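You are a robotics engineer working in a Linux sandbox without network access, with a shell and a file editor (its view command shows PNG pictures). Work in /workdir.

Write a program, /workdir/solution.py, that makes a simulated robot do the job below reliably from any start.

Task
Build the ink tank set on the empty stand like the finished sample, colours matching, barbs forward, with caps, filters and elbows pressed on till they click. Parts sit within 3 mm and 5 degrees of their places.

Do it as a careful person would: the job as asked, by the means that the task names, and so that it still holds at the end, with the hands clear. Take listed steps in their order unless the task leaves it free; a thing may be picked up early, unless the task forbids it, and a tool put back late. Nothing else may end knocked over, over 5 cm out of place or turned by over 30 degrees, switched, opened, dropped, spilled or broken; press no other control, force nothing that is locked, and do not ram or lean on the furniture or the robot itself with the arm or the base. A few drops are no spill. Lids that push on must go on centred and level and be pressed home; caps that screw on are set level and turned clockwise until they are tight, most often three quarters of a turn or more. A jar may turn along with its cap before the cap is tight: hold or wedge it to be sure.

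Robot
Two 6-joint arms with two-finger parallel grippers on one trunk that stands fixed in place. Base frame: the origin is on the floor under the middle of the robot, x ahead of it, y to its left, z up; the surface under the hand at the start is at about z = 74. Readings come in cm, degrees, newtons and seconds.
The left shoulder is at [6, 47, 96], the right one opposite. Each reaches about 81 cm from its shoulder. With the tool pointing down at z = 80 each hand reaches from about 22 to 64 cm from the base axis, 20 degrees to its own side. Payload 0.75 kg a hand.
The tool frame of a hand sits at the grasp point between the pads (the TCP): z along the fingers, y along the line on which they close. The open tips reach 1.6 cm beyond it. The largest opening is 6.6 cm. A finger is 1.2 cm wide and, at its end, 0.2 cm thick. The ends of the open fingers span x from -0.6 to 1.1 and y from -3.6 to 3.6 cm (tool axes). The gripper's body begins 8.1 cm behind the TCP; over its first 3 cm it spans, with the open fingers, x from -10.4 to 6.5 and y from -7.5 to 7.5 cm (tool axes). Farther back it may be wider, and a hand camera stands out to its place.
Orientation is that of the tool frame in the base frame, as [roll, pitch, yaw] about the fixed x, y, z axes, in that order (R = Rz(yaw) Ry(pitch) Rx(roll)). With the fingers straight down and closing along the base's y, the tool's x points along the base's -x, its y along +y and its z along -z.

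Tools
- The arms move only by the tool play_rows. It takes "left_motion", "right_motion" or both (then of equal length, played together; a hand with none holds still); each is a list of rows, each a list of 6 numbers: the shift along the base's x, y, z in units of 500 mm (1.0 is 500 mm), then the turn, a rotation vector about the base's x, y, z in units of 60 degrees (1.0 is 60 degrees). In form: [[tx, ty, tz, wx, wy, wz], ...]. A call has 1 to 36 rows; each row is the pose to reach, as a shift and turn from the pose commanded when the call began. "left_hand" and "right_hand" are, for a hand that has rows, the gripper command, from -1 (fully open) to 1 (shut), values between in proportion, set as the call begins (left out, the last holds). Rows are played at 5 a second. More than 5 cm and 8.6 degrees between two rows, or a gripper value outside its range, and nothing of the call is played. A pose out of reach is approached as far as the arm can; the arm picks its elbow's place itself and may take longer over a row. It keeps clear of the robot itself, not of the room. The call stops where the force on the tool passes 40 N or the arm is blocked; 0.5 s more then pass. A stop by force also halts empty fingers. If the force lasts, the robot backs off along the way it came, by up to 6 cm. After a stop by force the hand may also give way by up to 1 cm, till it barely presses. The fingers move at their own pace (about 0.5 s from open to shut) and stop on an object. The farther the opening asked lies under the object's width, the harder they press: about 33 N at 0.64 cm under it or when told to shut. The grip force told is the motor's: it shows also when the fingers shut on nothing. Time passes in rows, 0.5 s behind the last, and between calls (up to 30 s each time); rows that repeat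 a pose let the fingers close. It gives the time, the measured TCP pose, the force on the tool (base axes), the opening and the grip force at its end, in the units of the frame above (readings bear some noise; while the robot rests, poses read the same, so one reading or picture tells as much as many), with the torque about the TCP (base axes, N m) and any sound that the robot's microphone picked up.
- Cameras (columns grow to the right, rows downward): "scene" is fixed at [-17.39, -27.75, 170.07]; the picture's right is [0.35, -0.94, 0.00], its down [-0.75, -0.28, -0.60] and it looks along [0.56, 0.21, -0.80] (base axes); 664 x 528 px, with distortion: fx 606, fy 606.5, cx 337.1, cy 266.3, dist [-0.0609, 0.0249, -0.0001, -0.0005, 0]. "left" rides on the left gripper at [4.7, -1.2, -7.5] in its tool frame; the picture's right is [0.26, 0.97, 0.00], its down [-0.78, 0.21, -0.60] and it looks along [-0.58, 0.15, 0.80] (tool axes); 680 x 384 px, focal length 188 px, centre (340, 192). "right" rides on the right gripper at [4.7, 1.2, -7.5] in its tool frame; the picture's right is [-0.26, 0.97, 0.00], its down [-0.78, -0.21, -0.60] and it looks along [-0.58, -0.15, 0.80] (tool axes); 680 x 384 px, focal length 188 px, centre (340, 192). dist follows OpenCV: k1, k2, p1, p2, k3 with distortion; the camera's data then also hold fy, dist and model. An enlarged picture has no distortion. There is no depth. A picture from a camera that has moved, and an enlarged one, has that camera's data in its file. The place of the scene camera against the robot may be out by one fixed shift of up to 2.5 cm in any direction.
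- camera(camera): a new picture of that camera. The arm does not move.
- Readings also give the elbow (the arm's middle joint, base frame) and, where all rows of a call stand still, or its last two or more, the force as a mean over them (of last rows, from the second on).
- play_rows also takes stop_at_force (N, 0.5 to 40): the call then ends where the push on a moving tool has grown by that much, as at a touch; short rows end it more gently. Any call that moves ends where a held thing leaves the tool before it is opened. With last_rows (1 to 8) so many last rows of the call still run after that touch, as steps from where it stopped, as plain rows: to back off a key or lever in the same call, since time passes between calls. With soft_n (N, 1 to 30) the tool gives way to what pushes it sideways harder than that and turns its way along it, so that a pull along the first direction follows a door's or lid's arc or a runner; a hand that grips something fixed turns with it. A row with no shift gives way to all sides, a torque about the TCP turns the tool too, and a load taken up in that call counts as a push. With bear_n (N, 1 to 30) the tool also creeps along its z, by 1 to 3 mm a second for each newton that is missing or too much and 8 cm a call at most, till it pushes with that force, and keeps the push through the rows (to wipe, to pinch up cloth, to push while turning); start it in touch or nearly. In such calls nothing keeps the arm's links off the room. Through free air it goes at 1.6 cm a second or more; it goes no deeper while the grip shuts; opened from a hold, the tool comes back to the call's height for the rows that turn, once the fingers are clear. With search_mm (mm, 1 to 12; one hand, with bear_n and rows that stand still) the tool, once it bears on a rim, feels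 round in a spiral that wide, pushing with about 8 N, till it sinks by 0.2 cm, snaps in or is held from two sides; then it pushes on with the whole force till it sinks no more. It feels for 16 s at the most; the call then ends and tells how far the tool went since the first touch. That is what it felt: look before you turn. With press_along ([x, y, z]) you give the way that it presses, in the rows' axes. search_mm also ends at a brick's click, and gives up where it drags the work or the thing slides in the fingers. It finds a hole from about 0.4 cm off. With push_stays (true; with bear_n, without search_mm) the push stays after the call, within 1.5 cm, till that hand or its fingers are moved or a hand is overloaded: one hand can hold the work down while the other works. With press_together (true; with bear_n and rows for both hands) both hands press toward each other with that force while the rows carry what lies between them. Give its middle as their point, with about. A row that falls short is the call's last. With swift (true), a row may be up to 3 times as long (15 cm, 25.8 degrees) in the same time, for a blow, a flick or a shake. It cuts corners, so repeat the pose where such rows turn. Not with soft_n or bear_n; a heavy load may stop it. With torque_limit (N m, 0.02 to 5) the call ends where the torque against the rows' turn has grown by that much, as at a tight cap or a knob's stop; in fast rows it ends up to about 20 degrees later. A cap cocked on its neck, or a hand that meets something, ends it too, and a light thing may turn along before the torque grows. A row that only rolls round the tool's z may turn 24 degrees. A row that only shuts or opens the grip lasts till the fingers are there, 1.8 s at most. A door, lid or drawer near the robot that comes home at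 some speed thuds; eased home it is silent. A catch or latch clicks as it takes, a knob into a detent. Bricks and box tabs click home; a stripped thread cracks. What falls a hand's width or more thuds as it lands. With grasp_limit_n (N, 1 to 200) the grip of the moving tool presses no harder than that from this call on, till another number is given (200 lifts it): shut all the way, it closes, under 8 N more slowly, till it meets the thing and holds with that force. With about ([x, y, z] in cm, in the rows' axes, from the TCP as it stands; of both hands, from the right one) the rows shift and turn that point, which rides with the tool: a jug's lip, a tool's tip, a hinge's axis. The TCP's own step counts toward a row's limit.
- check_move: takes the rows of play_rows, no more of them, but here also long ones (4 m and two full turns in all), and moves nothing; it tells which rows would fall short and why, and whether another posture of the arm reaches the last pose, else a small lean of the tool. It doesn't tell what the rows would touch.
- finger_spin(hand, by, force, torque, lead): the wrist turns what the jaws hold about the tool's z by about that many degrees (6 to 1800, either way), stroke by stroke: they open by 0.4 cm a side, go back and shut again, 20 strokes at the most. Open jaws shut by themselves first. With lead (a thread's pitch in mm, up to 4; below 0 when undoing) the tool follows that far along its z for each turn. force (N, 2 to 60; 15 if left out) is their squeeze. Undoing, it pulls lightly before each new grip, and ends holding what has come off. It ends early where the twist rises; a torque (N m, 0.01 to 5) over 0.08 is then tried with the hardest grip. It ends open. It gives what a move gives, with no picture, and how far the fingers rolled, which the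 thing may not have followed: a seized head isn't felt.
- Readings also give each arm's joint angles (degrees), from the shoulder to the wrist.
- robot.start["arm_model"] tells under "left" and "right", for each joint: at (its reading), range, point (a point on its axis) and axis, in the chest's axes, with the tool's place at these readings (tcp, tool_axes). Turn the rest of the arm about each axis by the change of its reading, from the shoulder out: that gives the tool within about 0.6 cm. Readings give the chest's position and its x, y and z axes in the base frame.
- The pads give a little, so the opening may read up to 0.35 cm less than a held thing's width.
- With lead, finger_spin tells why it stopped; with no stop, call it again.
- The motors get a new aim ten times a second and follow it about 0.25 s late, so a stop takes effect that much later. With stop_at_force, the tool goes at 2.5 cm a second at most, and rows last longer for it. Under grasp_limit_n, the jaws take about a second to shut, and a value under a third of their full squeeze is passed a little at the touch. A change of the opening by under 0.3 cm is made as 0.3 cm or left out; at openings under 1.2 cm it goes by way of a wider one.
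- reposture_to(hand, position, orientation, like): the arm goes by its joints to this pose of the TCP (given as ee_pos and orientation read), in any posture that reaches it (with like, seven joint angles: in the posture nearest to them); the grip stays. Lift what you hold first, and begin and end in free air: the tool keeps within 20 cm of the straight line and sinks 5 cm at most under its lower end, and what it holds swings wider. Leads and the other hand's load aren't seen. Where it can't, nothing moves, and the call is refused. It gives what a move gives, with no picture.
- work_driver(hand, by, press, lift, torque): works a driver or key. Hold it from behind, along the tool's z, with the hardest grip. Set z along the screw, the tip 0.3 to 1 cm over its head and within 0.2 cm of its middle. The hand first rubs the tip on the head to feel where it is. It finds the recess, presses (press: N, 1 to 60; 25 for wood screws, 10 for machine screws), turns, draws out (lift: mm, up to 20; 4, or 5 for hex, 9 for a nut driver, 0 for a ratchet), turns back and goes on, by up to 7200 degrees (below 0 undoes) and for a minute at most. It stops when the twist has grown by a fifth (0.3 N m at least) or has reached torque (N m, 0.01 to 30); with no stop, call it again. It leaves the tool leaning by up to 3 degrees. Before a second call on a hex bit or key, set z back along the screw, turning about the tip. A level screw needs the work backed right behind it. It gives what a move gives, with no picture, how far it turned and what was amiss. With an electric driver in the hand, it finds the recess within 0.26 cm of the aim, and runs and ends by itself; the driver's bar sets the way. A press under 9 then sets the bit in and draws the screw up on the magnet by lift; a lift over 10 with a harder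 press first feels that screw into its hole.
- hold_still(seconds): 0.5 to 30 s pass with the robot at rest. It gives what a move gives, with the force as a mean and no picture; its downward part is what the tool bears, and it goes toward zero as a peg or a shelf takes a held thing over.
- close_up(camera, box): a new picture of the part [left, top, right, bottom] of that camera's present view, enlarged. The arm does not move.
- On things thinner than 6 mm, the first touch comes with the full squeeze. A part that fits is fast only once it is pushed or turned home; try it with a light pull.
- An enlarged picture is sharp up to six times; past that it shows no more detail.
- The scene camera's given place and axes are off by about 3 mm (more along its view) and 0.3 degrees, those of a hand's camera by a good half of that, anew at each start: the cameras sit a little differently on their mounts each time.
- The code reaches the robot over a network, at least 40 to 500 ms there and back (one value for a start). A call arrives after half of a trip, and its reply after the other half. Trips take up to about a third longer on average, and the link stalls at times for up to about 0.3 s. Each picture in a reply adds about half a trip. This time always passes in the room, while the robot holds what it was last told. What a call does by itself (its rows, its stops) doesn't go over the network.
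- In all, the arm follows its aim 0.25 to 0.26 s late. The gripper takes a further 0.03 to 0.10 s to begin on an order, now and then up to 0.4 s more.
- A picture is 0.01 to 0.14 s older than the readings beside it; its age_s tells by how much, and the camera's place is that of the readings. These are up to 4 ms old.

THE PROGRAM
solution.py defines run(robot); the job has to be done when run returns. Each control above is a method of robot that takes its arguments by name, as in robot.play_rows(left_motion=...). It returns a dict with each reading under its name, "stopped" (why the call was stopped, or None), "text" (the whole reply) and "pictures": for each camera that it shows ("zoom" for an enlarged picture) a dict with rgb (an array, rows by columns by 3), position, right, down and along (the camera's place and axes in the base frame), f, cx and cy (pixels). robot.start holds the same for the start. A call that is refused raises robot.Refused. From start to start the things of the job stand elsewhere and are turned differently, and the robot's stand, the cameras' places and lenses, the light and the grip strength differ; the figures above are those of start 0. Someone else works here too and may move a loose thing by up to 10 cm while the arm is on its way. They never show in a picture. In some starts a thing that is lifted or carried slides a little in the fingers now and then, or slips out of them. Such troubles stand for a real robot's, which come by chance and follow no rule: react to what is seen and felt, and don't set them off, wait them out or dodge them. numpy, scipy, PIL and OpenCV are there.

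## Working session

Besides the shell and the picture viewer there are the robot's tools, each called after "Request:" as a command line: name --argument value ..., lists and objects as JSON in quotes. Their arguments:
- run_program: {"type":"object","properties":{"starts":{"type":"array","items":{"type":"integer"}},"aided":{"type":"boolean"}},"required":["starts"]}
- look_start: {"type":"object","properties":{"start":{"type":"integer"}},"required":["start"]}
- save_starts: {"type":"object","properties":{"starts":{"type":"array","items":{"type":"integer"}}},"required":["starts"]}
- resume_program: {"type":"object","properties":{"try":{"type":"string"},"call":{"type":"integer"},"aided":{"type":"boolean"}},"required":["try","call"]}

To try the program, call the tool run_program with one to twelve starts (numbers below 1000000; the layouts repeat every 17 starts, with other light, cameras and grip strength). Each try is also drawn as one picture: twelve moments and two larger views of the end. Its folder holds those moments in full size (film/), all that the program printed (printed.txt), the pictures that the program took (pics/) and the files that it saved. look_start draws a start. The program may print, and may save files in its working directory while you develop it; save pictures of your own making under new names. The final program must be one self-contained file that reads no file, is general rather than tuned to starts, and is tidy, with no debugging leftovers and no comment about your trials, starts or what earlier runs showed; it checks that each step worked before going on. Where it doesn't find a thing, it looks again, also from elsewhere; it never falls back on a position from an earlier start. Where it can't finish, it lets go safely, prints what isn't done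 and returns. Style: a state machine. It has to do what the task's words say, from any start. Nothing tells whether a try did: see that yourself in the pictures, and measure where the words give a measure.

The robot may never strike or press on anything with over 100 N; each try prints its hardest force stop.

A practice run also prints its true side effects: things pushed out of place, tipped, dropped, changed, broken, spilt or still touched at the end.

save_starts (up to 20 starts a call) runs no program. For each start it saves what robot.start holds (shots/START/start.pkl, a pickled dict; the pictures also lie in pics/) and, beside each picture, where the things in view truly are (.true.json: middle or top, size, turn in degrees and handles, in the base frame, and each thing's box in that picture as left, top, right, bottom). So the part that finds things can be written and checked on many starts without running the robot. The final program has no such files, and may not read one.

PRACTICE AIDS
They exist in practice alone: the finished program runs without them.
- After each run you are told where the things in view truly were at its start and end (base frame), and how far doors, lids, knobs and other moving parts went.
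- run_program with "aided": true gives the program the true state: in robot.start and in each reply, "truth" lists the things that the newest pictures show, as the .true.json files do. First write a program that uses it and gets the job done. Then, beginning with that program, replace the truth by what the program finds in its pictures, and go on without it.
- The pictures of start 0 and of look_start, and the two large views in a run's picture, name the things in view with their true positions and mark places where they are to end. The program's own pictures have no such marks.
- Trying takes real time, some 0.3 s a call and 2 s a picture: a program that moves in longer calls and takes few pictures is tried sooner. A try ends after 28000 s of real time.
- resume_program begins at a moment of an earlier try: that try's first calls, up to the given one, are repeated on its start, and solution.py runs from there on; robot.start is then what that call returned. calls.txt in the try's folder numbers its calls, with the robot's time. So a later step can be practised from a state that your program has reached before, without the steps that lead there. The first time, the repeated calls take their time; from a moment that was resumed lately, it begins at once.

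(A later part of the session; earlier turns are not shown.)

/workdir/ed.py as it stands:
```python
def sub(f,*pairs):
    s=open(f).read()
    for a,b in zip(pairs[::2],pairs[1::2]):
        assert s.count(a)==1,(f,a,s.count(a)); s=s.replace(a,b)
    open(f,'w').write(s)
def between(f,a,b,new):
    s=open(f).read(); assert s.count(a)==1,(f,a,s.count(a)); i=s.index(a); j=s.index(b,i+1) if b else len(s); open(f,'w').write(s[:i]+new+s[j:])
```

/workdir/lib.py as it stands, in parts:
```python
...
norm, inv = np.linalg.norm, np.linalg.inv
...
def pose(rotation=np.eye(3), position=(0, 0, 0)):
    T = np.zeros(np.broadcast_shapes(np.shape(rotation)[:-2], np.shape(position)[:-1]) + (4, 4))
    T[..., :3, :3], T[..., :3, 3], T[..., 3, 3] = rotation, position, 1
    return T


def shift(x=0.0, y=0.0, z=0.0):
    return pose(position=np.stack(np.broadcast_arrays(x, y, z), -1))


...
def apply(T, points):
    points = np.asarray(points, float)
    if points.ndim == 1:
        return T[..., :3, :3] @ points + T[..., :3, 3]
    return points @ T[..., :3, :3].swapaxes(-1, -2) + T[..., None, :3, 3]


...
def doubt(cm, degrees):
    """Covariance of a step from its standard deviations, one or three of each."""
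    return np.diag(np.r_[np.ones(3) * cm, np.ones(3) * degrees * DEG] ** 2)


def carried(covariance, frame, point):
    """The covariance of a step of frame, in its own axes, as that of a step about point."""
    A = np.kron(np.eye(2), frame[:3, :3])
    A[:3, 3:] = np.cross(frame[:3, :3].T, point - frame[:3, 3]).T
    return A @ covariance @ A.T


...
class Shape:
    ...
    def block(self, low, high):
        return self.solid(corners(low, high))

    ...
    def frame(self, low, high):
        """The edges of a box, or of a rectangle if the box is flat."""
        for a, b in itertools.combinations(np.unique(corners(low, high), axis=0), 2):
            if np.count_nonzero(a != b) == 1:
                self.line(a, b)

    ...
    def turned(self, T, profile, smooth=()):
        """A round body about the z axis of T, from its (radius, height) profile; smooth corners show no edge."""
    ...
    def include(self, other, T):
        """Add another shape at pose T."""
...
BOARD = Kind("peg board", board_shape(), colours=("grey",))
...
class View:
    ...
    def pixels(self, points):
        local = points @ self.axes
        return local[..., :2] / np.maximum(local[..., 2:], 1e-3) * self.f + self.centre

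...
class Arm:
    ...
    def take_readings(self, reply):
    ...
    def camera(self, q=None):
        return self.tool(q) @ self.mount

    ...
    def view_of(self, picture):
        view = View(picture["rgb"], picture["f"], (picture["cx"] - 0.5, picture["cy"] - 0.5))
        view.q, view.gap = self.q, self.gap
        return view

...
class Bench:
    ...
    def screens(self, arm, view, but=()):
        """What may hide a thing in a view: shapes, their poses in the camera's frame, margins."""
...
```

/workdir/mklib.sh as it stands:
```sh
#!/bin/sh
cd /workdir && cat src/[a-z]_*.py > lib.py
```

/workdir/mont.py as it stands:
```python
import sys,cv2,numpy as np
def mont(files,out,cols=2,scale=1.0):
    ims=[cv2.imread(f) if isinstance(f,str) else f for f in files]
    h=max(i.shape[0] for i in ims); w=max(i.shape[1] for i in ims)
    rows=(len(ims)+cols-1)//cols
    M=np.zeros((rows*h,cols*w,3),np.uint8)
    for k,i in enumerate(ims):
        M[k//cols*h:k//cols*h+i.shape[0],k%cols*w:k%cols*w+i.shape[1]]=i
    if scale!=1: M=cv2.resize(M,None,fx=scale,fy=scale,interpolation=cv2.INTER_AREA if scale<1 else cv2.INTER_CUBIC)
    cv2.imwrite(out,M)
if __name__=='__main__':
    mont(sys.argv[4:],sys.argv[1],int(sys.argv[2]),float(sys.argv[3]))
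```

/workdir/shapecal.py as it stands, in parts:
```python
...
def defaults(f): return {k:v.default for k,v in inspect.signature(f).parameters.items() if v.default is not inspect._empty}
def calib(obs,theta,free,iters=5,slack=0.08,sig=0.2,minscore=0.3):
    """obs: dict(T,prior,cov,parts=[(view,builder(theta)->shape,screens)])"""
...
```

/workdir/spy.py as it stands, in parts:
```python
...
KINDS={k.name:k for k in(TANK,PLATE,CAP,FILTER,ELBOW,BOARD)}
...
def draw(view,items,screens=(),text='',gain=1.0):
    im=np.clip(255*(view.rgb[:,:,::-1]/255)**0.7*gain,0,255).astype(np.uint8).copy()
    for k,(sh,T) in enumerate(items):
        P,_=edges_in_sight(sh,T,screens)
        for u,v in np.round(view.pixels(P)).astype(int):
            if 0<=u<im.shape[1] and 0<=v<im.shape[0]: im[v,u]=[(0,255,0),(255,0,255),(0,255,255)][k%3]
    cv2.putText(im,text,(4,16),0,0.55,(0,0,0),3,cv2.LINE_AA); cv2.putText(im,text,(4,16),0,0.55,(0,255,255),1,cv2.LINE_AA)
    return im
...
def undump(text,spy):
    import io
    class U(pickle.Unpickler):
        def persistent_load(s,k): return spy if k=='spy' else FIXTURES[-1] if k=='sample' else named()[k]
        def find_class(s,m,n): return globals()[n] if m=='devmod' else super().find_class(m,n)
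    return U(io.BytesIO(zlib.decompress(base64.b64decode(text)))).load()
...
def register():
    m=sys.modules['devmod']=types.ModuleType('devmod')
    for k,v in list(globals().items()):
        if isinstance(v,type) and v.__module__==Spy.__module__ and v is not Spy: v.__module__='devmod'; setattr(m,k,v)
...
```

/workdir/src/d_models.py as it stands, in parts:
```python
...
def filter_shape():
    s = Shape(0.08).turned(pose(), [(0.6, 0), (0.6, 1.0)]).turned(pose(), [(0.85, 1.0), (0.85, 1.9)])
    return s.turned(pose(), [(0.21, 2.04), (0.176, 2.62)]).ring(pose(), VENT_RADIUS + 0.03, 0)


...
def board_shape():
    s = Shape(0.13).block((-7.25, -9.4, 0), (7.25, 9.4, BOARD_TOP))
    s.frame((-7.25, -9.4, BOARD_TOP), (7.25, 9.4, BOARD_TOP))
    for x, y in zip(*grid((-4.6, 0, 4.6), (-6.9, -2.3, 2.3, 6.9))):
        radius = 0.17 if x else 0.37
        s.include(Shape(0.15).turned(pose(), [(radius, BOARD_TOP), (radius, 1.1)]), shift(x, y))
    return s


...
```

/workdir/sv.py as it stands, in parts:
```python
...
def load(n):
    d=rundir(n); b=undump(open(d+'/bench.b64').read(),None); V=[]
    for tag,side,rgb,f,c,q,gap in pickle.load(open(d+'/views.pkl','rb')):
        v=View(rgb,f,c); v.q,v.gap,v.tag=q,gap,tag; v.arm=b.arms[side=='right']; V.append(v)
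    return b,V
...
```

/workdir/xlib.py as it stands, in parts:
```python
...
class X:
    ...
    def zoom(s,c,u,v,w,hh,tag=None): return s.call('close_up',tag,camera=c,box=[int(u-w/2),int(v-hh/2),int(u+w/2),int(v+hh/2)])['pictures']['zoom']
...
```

```bash
cd /workdir && cat sv.py shapecal.py t18.py; ls runs/021_start19/pics | sed -n 5,12p; ls runs/021_start19/pics | wc -l; cat runs/021_start19/pics/$(ls runs/021_start19/pics | grep zoom.json | head -1); ls runs/021_start19 | grep -v "^d0"
```

```text
"""load survey runs"""
import sys,pickle,re,json,glob
exec(open('/workdir/lib.py').read()); exec(open('/workdir/spy.py').read()); register()
from mont import mont
def rundir(n): return sorted(glob.glob(f'/workdir/runs/01[34]_start{n}'))[-1]
def load(n):
    d=rundir(n); b=undump(open(d+'/bench.b64').read(),None); V=[]
    for tag,side,rgb,f,c,q,gap in pickle.load(open(d+'/views.pkl','rb')):
        v=View(rgb,f,c); v.q,v.gap,v.tag=q,gap,tag; v.arm=b.arms[side=='right']; V.append(v)
    return b,V
def truth(n):
    out=[];cur=None
    for l in open('/workdir/tmp/all.txt'):
        if l[0]!=' ': cur=int(l.split()[0]); continue
        if cur==n%17:
            m=re.match(r'\s*(.*?) \((.*?)\) (\S+) (\S+) ',l); out.append(dict(name=m[1],centre=np.array(eval(m[2])),yaw=float(m[3]),tilt=float(m[4])))
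    return out
def load2(n):
    """survey data, recalibrated with the present models"""
    f=f'/workdir/tmp/cal{n}.pkl'; b,V=load(n)
    if not os.path.exists(f):
        S=b.stand@shift(z=-.2); F=[(v,inv(v.arm.camera(v.q))@S) for v in V if v.tag in('first','stand')]; cal=Calibration(b.arms); cal.new_place(S)
        for v,T in F:
            fit=match(v,STAND,[T],carried(doubt(.5,1.5),pose(),T[:3,3]),b.screens(v.arm,v),1.2)
            if fit.score>.5: cal.add(v.arm,v,fit)
        pickle.dump(([a.errors for a in b.arms],cal.stand()),open(f,'wb'))
    E,S=pickle.load(open(f,'rb')); b.stand=b.room=S
    for a,e in zip(b.arms,E): a.errors=e
    b.others=[(s,S) for s in FIXTURES]
    return b,V
def ortho(v,T,x,y,z,k=20):
    X,Y=np.meshgrid(np.arange(*x,1/k),np.arange(*y,1/k)); P=np.stack([X,Y,0*X+z],-1)
    return v.colours(v.pixels(apply(inv(v.arm.camera(v.q))@T,P.reshape(-1,3)).reshape(P.shape)))
from dv import *; from lib import *
import inspect
def defaults(f): return {k:v.default for k,v in inspect.signature(f).parameters.items() if v.default is not inspect._empty}
def calib(obs,theta,free,iters=5,slack=0.08,sig=0.2,minscore=0.3):
    """obs: dict(T,prior,cov,parts=[(view,builder(theta)->shape,screens)])"""
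    theta=dict(theta); th0=np.array([theta[k] for k in free]); n=len(free)
    for it in range(iters):
        H=np.eye(n)/sig**2; g=(th0-[theta[k] for k in free])/sig**2; back=[]; cache={}; rs=[]
        for o in obs:
            A=np.zeros((6+n,6+n)); b=np.zeros(6+n); T=o['T']; eye=inv(T)[:3,3]; sc=[]
            for view,build,screens in o['parts']:
                if build not in cache: cache[build]=[build(**theta)]+[build(**dict(theta,**{k:theta[k]+1e-5})) for k in free]
                S=cache[build]; P,D,sh=S[0].outline(eye); P=apply(T,P); D=D@T[:3,:3].T
                px,N,run=across(view,P,D); per=view.f/P[:,2]
                k=sh&unscreened(P,screens)&view.contains(px,4)&(run>0.25*per)
                if k.sum()<10: continue
                s=np.maximum(slack*per[k]*0.6**it,0.8)[:,None]
                off,clear,crest=edge_candidates(view,px[k],N[k],int(2.5*np.median(s))+3)
                J=[pixel_rates(view,P[k],N[k],T[:3,3])]
                for S2 in S[1:]:
                    S2.solids=[]; P2=S2.outline(eye)[0]
                    J.append((((view.pixels(apply(T,P2[k]))-px[k])*N[k]).sum(1)/1e-5)[:,None] if len(P2)==len(P) else np.zeros((k.sum(),1)))
                J=np.hstack(J); v=clear*np.sqrt(crest/(crest.max(1,keepdims=True)+1e-6))*np.exp(-.5*(off/s)**2); sc.append(v.max(1)); v*=0.15/s**2/(v.sum(1,keepdims=True)+.25)
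                A+=J.T@(J*v.sum(1,keepdims=True)); b+=J.T@(v*off).sum(1)
            o['score']=np.concatenate(sc).mean() if sc else 0
            F=np.linalg.inv(o['cov']); A[:6,:6]+=F; b[:6]+=F@step_between(T,o['prior'])
            Ai=np.linalg.inv(A[:6,:6]); back.append((Ai,A[:6,6:],b[:6]))
            if o['score']>minscore: H+=A[6:,6:]-A[6:,:6]@Ai@A[:6,6:]; g+=b[6:]-A[6:,:6]@Ai@b[:6]
        d=np.linalg.solve(H,g)
        for k,x in zip(free,d): theta[k]+=x
        for o,(Ai,B,b) in zip(obs,back): o['T']=nudged(o['T'],Ai@(b-B@d))
    print('scores',np.round([o['score'] for o in obs],2))
    print(', '.join(f'{k}={theta[k]:.3f}({e:.3f})' for k,e in zip(free,np.sqrt(np.diag(np.linalg.inv(H))))))
    return theta
def pair(gap):
    def build(**th):
        f=finger_shape(**th); return Shape().include(f,shift(y=gap/2)).include(f,shift(y=-gap/2)@np.diag([1.,-1,1,1]))
    return build
def camcov(T,s,a):
    A=np.eye(6); p=T[:3,3]; A[:3,3:]=-np.array([[0,-p[2],p[1]],[p[2],0,-p[0]],[-p[1],p[0],0]])
    return A@np.diag([s*s]*3+[(a*DEG)**2]*3)@A.T
def fscreen(p,r,h):
    f=finger_shape(); f.block((-1.8,0.5,-9),(3.0,2.6,-4.2)); g=r[h+'_finger_gap']
    return [(Shape().include(f,shift(y=g/2)).include(f,shift(y=-g/2)@np.diag([1.,-1,1,1])),inv(campose(p))@rpose(r,h),0.2)]
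def search(view,sh,T,scr,per,reach,rots=(-4,-2,0,2,4),scales=(0.96,1,1.04),cov=None,slack=0.2,n=3):
    c=apply(T,sh.middle); a=view.aimed(c,per,sh.radius*1.3+reach); res=[]
    for ro in rots:
        for s in scales:
            T1=shift(*(c*(s-1)))@nudged(pose(),np.r_[0,0,0,unit(c)*ro*DEG])@T
            res.append(slide(a,sh,T1,int(reach*per),scr))
    res.sort(key=lambda r:-r[0])
    return max((Fit([view],sh,T1,T,camcov(T,1.5,4) if cov is None else cov,scr,slack) for s,T1 in res[:n]),key=lambda f:f.score)
from shapecal import *
import sv,lib
def board(X=7.25,Y=9.4,H=.6,px=4.5,py=4.6,r=.38,r2=.18,top=1.3,top2=1.3):
    s=Shape(.25).block((-X,-Y,0),(X,Y,H)); s.frame((-X,-Y,H),(X,Y,H))
    for x,rr,t in((-px,r2,top2),(0,r,top),(px,r2,top2)):
        for y in(-1.5,-.5,.5,1.5): s.include(Shape(.15).turned(shift(x,y*py),[(rr,H),(rr,t)]),pose())
    return s
obs=[]
for n in(0,3,4,5,6,7,9,12,13,14,15):
    b,V=sv.load2(n)
    for v in [v for v in V if v.tag=='survey'][6:9]:
        v.__class__=lib.View; scr=b.screens(v.arm,v); T=inv(v.arm.camera(v.q))@b.stand@shift(-11.6,-38.1); F=match(v,board(),[T],doubt(.5,1),scr,1); T=F.T
        obs.append(dict(T=T,prior=T,cov=doubt(.1,.3),parts=[(v,board,scr)]))
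    print(n,F.score,(inv(b.stand)@v.arm.camera(v.q)@T)[:3,3])
th=defaults(board); calib(obs,th,[k for k in th if k!='H'],5,.15)
000_scene.json
000_scene.png
004_zoom.json
004_zoom.png
007_zoom.json
007_zoom.png
009_zoom.json
009_zoom.png
504
{"position": [30.75, -8.73, 104.69], "right": [-0.018, 0.9964, 0.0834], "down": [0.5642, -0.0588, 0.8236], "along": [0.8255, 0.0619, -0.5611], "f": 328.8, "cx": 254.1, "cy": 336.5, "age_s": 0.042}calls.txt
film
film.png
fits.pkl
log.pkl
pics
printed.txt
say.txt
solution.py
states.txt
tmp.b64
```

```bash
cd /workdir && cat > ds.py <<'E'
"""pictures of dev runs with their state"""
import sys,pickle,re,json,glob
exec(open('/workdir/lib.py').read()); exec(open('/workdir/spy.py').read()); register()
from mont import mont
def say(*a): pass
def show(*a): pass
def told(*a): pass
def keep(*a): pass
class Run:
    def __init__(s,name):
        d=s.d='/workdir/runs/'+name; s.name=name; s.log=pickle.load(open(d+'/log.pkl','rb')); s.states=[l.split() for l in open(d+'/states.txt')]; s.n0=int(s.states[0][0])
        s.files=dict(zip([s.n0+i for i,l in enumerate(s.log) if l[0]=='close_up'],sorted(glob.glob(d+'/pics/*zoom.png'),key=lambda f:int(f.split('/')[-1].split('_')[0]))))
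        s.fits=pickle.load(open(d+'/fits.pkl','rb'))
    def state(s,n): return undump([l for l in s.states if int(l[0])<n][-1][2],None)
    def view(s,n):
        b=s.state(n); _,kw,r=s.log[n-s.n0]; arm=b.bench.arms[kw['camera']=='right']
        r0=next(l[2] for l in s.log[n-s.n0::-1] if l[0]!='close_up' and arm.side+'_ee_pos' in l[2]); arm.take_readings(r0)
        return b,arm,arm.view_of(dict(r['pictures']['zoom'],rgb=cv2.imread(s.files[n])[:,:,::-1]))
    def truth(s,n):
        return next(l[2]['truth'] for l in s.log[n-s.n0::-1] if l[2].get('truth'))
E
cat > t23.py <<'E'
from ds import *
import shapecal,lib
def cap(R=.8,H=1.47,r=.595,top=1.69):
    return Shape(0.08).turned(pose(), [(R, 0), (R,H), (r,top)])
def filt(r=.6,R=.85,a=1.0,b=1.9,n1=.21,h1=2.04,n2=.176,top=2.62):
    s = Shape(0.08).turned(pose(), [(r, 0), (r, a)]).turned(pose(), [(R, a), (R, b)])
    return s.turned(pose(), [(n1,h1), (n2,top)])
def board(X=7.25,Y=9.4,H=.6,px=4.6,py=4.6,r=.37,r2=.17,top=1.1,top2=1.1):
    s=Shape(.25).block((-X,-Y,0),(X,Y,H)); s.frame((-X,-Y,H),(X,Y,H))
    for x,rr,t in((-px,r2,top2),(0,r,top),(px,r2,top2)):
        for y in(-1.5,-.5,.5,1.5): s.include(Shape(.15).turned(shift(x,y*py),[(rr,H),(rr,t)]),pose())
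    return s
O=collections.defaultdict(list); ims=[]
for name in('021_start19','021_start22','021_start23','021_start18'):
    R=Run(name)
    for n,nm,T,*_ in R.fits:
        if nm in('cap','filter','held') or nm.startswith('id peg') and float(nm[-4:])>.62:
            b,arm,v=R.view(n)
            k='board' if 'peg' in nm else b.part.kind.name
            if k not in('cap','filter','board'): continue
            scr=b.bench.screens(arm,v,[b.part]); W=arm.camera()@T
            table=nm!='held' and W[2,3]<74.4
            cov=carried(doubt((1,1,.06 if table else 1),1 if table else 5),pose(arm.camera()[:3,:3].T),np.zeros(3))
            P=inv(arm.camera())@shift(z=(74-W[2,3])*table)@W
            O[k].append(dict(T=T,prior=P,cov=cov,parts=[(v,dict(cap=cap,filter=filt,board=board)[k],scr)]))
            if table: print(k,round(W[2,3],2),end='; ')
            if k=='board': ims.append(draw(v,[(BOARD.shape,T)],scr,nm))
for k,f in(('cap',cap),('filter',filt),('board',board)):
    th=shapecal.defaults(f); print(k); shapecal.calib(O[k],th,[x for x in th if x!='H' or k=='cap'],5,.08)
mont(ims,'m.png',2,1)
E
python3 t23.py
```

```text
board 74.01; cap 73.91; filter 73.9; filter 73.83; filter 73.88; cap 73.76; cap 73.96; cap 74.18; filter 73.85; board 74.29; cap 74.05; filter 73.62; filter 73.79; filter 73.62; filter 73.71; filter 73.69; filter 73.67; board 74.13; cap 74.07; filter 73.72; cap
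scores [0.7  0.48 0.67 0.67 0.67 0.63 0.51 0.52 0.82 0.63 0.45 0.54 0.52 0.68 0.72 0.42 0.68 0.71 0.7  0.74 0.43 0.67 0.68 0.66]
R=0.800(0.002), H=1.479(0.007), r=0.590(0.002), top=1.686(0.007)
filter
scores [0.57 0.71 0.74 0.72 0.73 0.52 0.59 0.58 0.66 0.76 0.75 0.66 0.63 0.68 0.79 0.75 0.54 0.47 0.47 0.48 0.58 0.56 0.58 0.58 0.54 0.66 0.55 0.24 0.52 0.56 0.54 0.38 0.58
 0.64 0.7  0.78 0.69]
r=0.594(0.002), R=0.834(0.002), a=1.012(0.005), b=1.870(0.007), n1=0.195(0.002), h1=2.069(0.008), n2=0.162(0.002), top=2.566(0.009)
board
scores [0.63 0.55 0.51]
X=7.293(0.012), Y=9.403(0.024), px=4.609(0.011), py=4.593(0.012), r=0.376(0.008), r2=0.181(0.007), top=0.911(0.052), top2=0.930(0.046)
```

View /workdir/m.png

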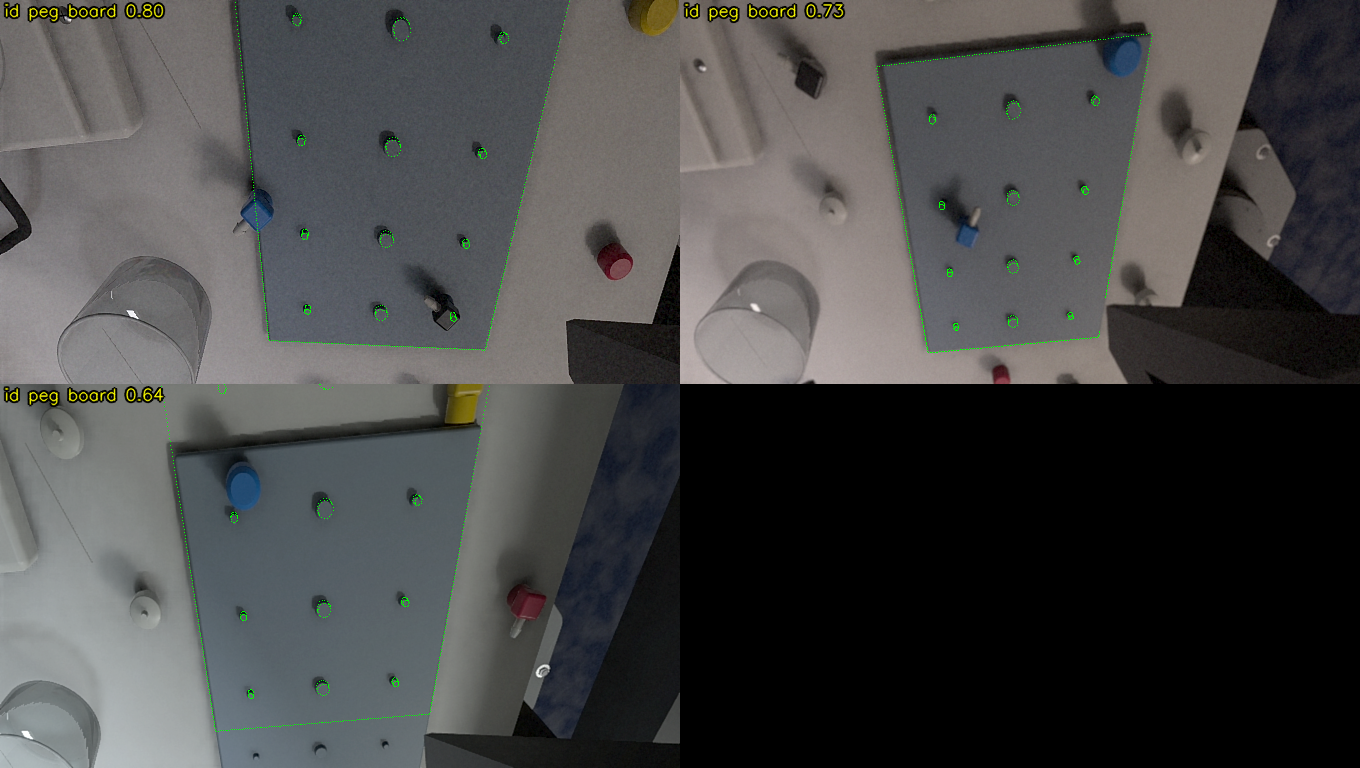

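```bash
cd /workdir && python3 - <<'E'
from ed import *
sub('src/d_models.py','[(0.6, 0), (0.6, 1.0)]).turned(pose(), [(0.85, 1.0), (0.85, 1.9)])','[(0.594, 0), (0.594, 1.01)]).turned(pose(), [(0.834, 1.01), (0.834, 1.87)])',
'[(0.21, 2.04), (0.176, 2.62)]','[(0.195, 2.07), (0.162, 2.566)]','(radius, 1.1)','(radius, 0.95)','radius = 0.17 if x else 0.37','radius = 0.18 if x else 0.376')
E
./mklib.sh; cat > t24.py <<'E'
from ds import *
ims=[]; good=collections.defaultdict(list)
for name,end in(('021_start19',234),('021_start22',171),('021_start23',135),('021_start18',455)):
    R=Run(name); tr=R.log[0][2]['truth']
    for n,nm,T,*_ in R.fits:
        if n>end or not nm.startswith('id') or 'peg' in nm: continue
        sc=float(nm[-4:]); k=nm.split()[1]
        if sc<.58: continue
        b,arm,v=R.view(n); c=apply(arm.camera()@T,KINDS[k].shape.middle)
        d=min(norm(np.subtract(t['centre'],c)[:2]) for t in tr if k in t['name'] and (k=='plate')==('plate' in t['name']))
        if d<1.7 and sc>.72: good[k].append(sc); continue
        im=draw(v,[(KINDS[k].shape,T)]); u=np.clip(v.pixels(apply(T,KINDS[k].shape.middle)).astype(int),130,v.size-130)
        im=im[u[1]-130:u[1]+130,u[0]-130:u[0]+130].copy(); cv2.putText(im,f'{name[-2:]} {n} {nm[3:]} d{d:.1f}',(2,14),0,.5,(0,255,255),1); ims.append(im)
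print({k:sorted(v) for k,v in good.items()})
mont(ims,'m.png',7,.85)
E
python3 t24.py
```

```text
{'elbow': [0.73, 0.76, 0.82, 0.83, 0.86, 0.87, 0.87, 0.87, 0.87, 0.88, 0.9, 0.91], 'filter': [0.73, 0.74, 0.74, 0.75, 0.75, 0.76, 0.76, 0.76, 0.77, 0.78, 0.78, 0.8, 0.81, 0.81, 0.81, 0.82, 0.82, 0.83], 'cap': [0.79, 0.82, 0.87, 0.87, 0.87, 0.89, 0.9, 0.9, 0.91, 0.91, 0.91, 0.92, 0.92, 0.94, 0.95, 0.95, 0.96], 'tank': [0.81, 0.81, 0.83, 0.84, 0.84, 0.85, 0.85, 0.87, 0.87, 0.9, 0.92, 0.93], 'plate': [0.88, 0.88, 0.92, 0.95]}
```

View /workdir/m.png

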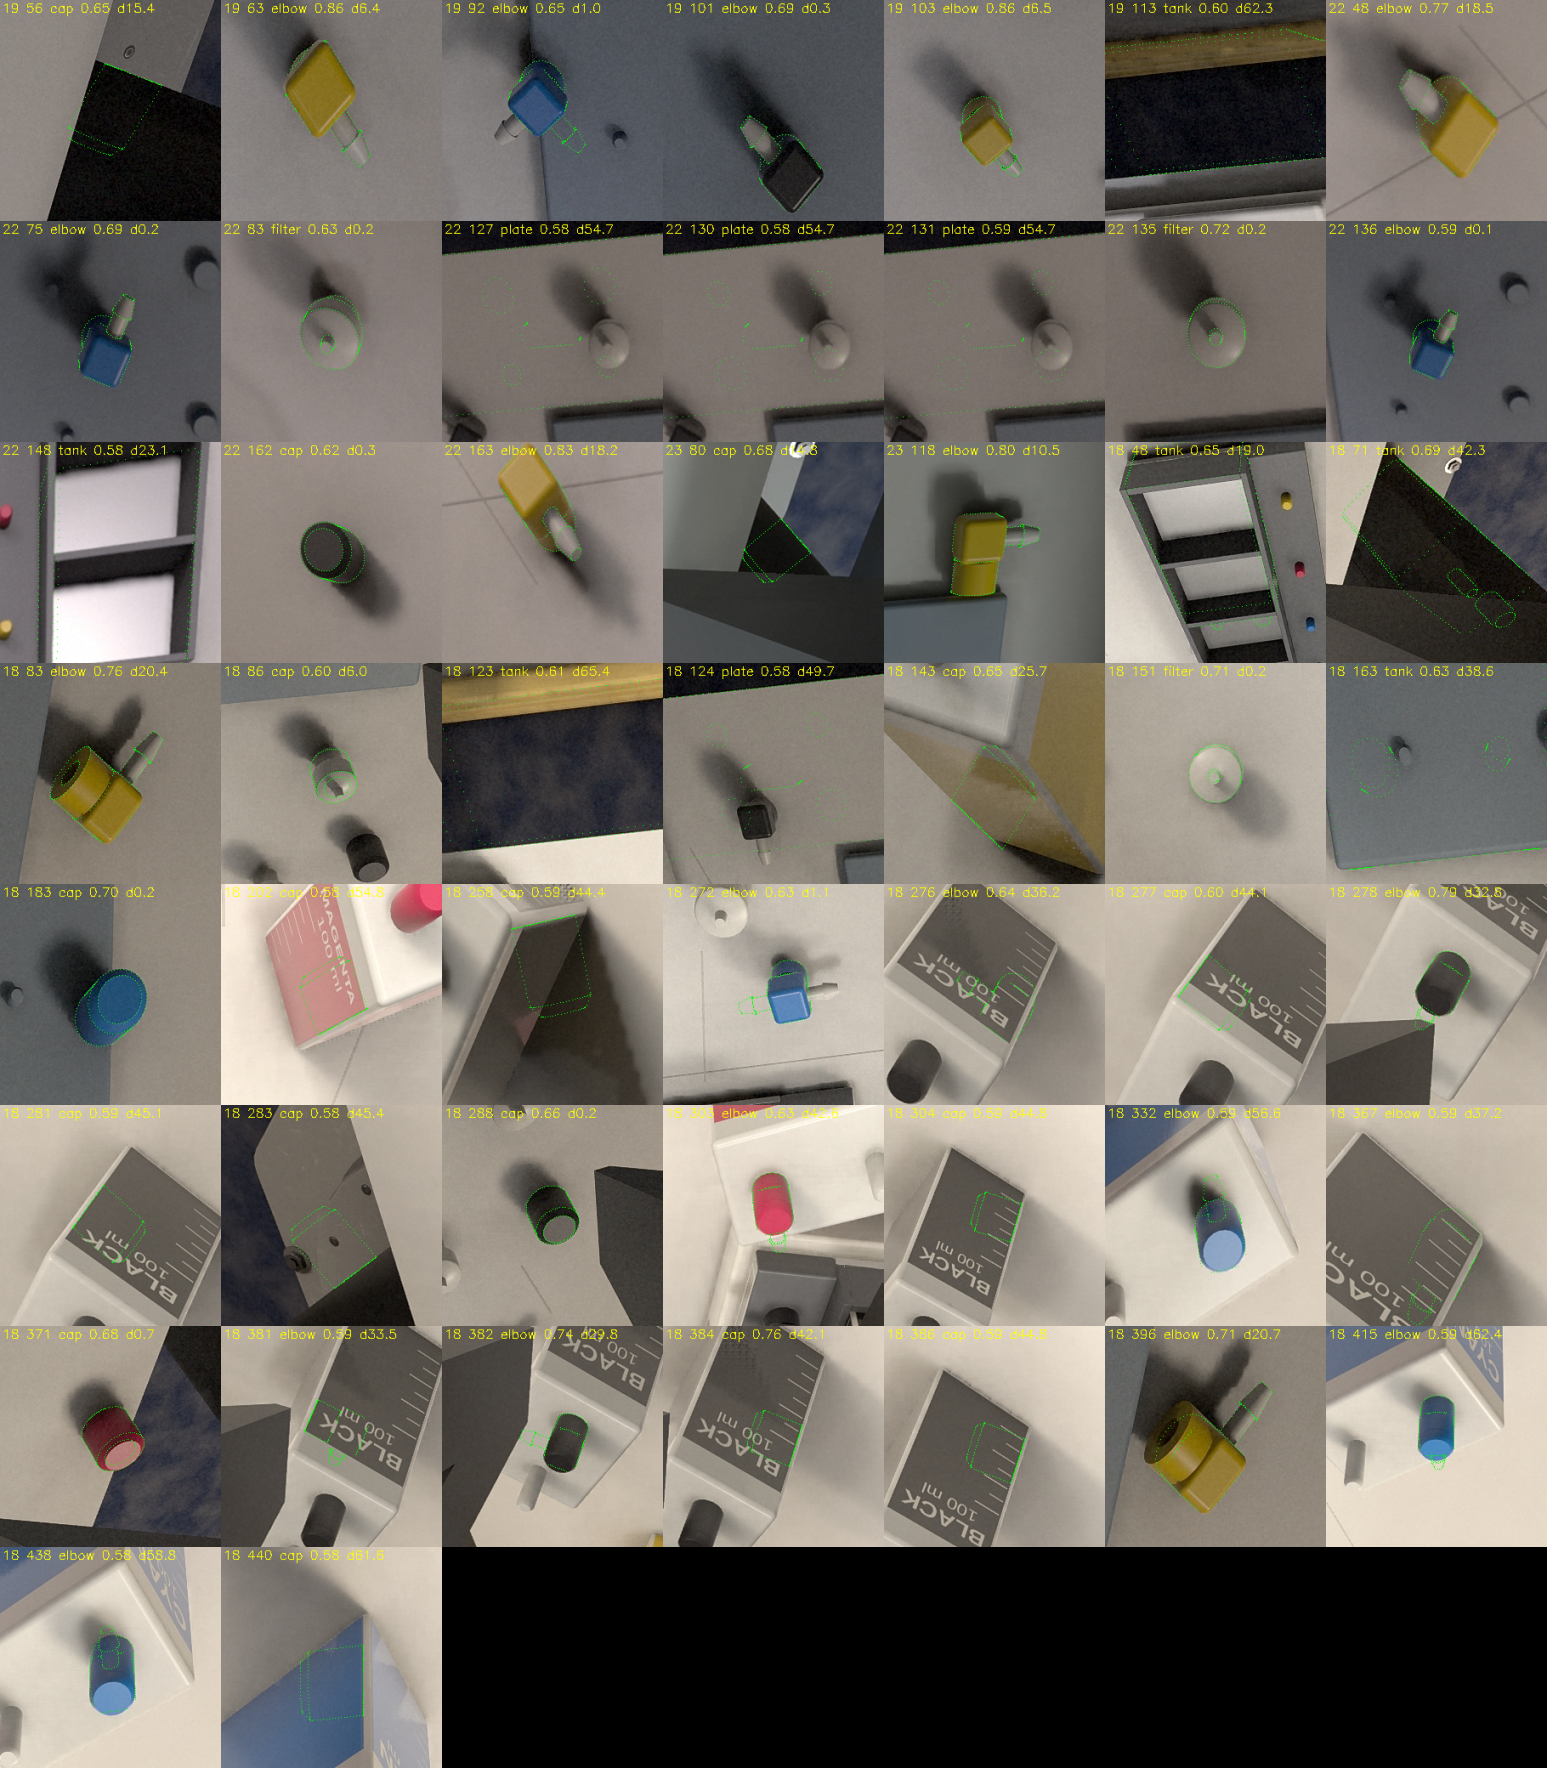

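```bash
cd /workdir && python3 - <<'E'
import pickle,glob,numpy as np
for f in sorted(glob.glob('runs/*/log.pkl')):
    try: L=pickle.load(open(f,'rb'))
    except: continue
    w=0
    for i,(n,kw,r) in enumerate(L):
        if n!='play_rows': continue
        s='left' if 'left_motion' in kw else 'right'; m=np.array(kw[s+'_motion'])
        if len(m)>1 and abs(np.diff(m[:,3:],axis=0)).max()>1: w+=1
        if 'left the tool' in r['text']:
            print(f,i,len(m),[l for l in r['text'].split('\n') if not l.startswith(('left','right','chest'))])
            for n2,k2,r2 in L[i-5:i+1]:
                if n2=='play_rows': print('   ',r2['time'],r2[s+'_ee_pos'],r2[s+'_finger_gap'],r2[s+'_finger_force'])
    if w: print(f,'wraps',w)
    if '021' in f: print(f,max(r.get('left_finger_force',0) for _,_,r in L),max(r.get('right_finger_force',0) for _,_,r in L))
E
```

```text
Traceback (most recent call last):
  File "<stdin>", line 6, in <module>
ValueError: too many values to unpack (expected 3)
```

```bash
cd /workdir && cat > slips.py <<'E'
import pickle,glob,numpy as np,sys
for f in sorted(glob.glob('runs/*/log.pkl')):
    if f<'runs/'+sys.argv[1]: continue
    L=pickle.load(open(f,'rb'))
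    w=0
    for i,(n,kw,r) in enumerate(L):
        if n!='play_rows': continue
        s='left' if 'left_motion' in kw else 'right'; m=np.array(kw[s+'_motion'])
        if len(m)>1 and abs(np.diff(m[:,3:],axis=0)).max()>1: w+=1
        if 'left the tool' in r['text']:
            print(f,i,len(m),[l for l in r['text'].split('\n') if not l.startswith(('left','right','chest'))])
            for n2,k2,r2 in L[max(i-5,0):i+1]:
                if n2=='play_rows': print('   ',r2['time'],r2[s+'_ee_pos'],r2[s+'_finger_gap'],r2[s+'_finger_force'])
    if w: print(f,'wraps',w)
    if '021' in f: print(f,max(r.get('left_finger_force',0) for _,_,r in L),max(r.get('right_finger_force',0) for _,_,r in L))
E
python3 slips.py 015
```

```text
runs/015_start2/log.pkl wraps 3
runs/015_start9/log.pkl 44 13 ['time: 86.5', 'stopped in row 5 (left hand): the held thing left the tool; the commanded pose is now the measured one']
    80.4 [35.19, 6.33, 82.04] 5.0 0.1
    81.5 [35.13, 6.28, 82.01] 3.55 30.2
    83.3 [35.17, 6.2, 83.2] 3.55 30.0
    86.5 [37.36, 4.8, 95.21] 0.0 16.2
runs/020_start19/log.pkl 112 36 ['time: 231.0', 'heard: thud', 'stopped in row 8 (left hand): the held thing left the tool; the commanded pose is now the measured one']
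    222.4 [49.24, 46.78, 84.08] 2.34 0.0
    224.0 [49.52, 46.88, 84.06] 2.34 0.1
    225.4 [49.5, 46.89, 84.08] 0.91 27.7
    227.2 [49.41, 46.9, 85.39] 0.9 28.1
    231.0 [49.87, 43.12, 101.95] 0.0 20.4
runs/021_start18/log.pkl wraps 1
runs/021_start18/log.pkl 0.2 0.2
runs/021_start19/log.pkl wraps 3
runs/021_start19/log.pkl 28.7 28.5
runs/021_start22/log.pkl wraps 3
runs/021_start22/log.pkl 23.0 22.7
runs/021_start23/log.pkl wraps 3
runs/021_start23/log.pkl 33.7 33.6
```

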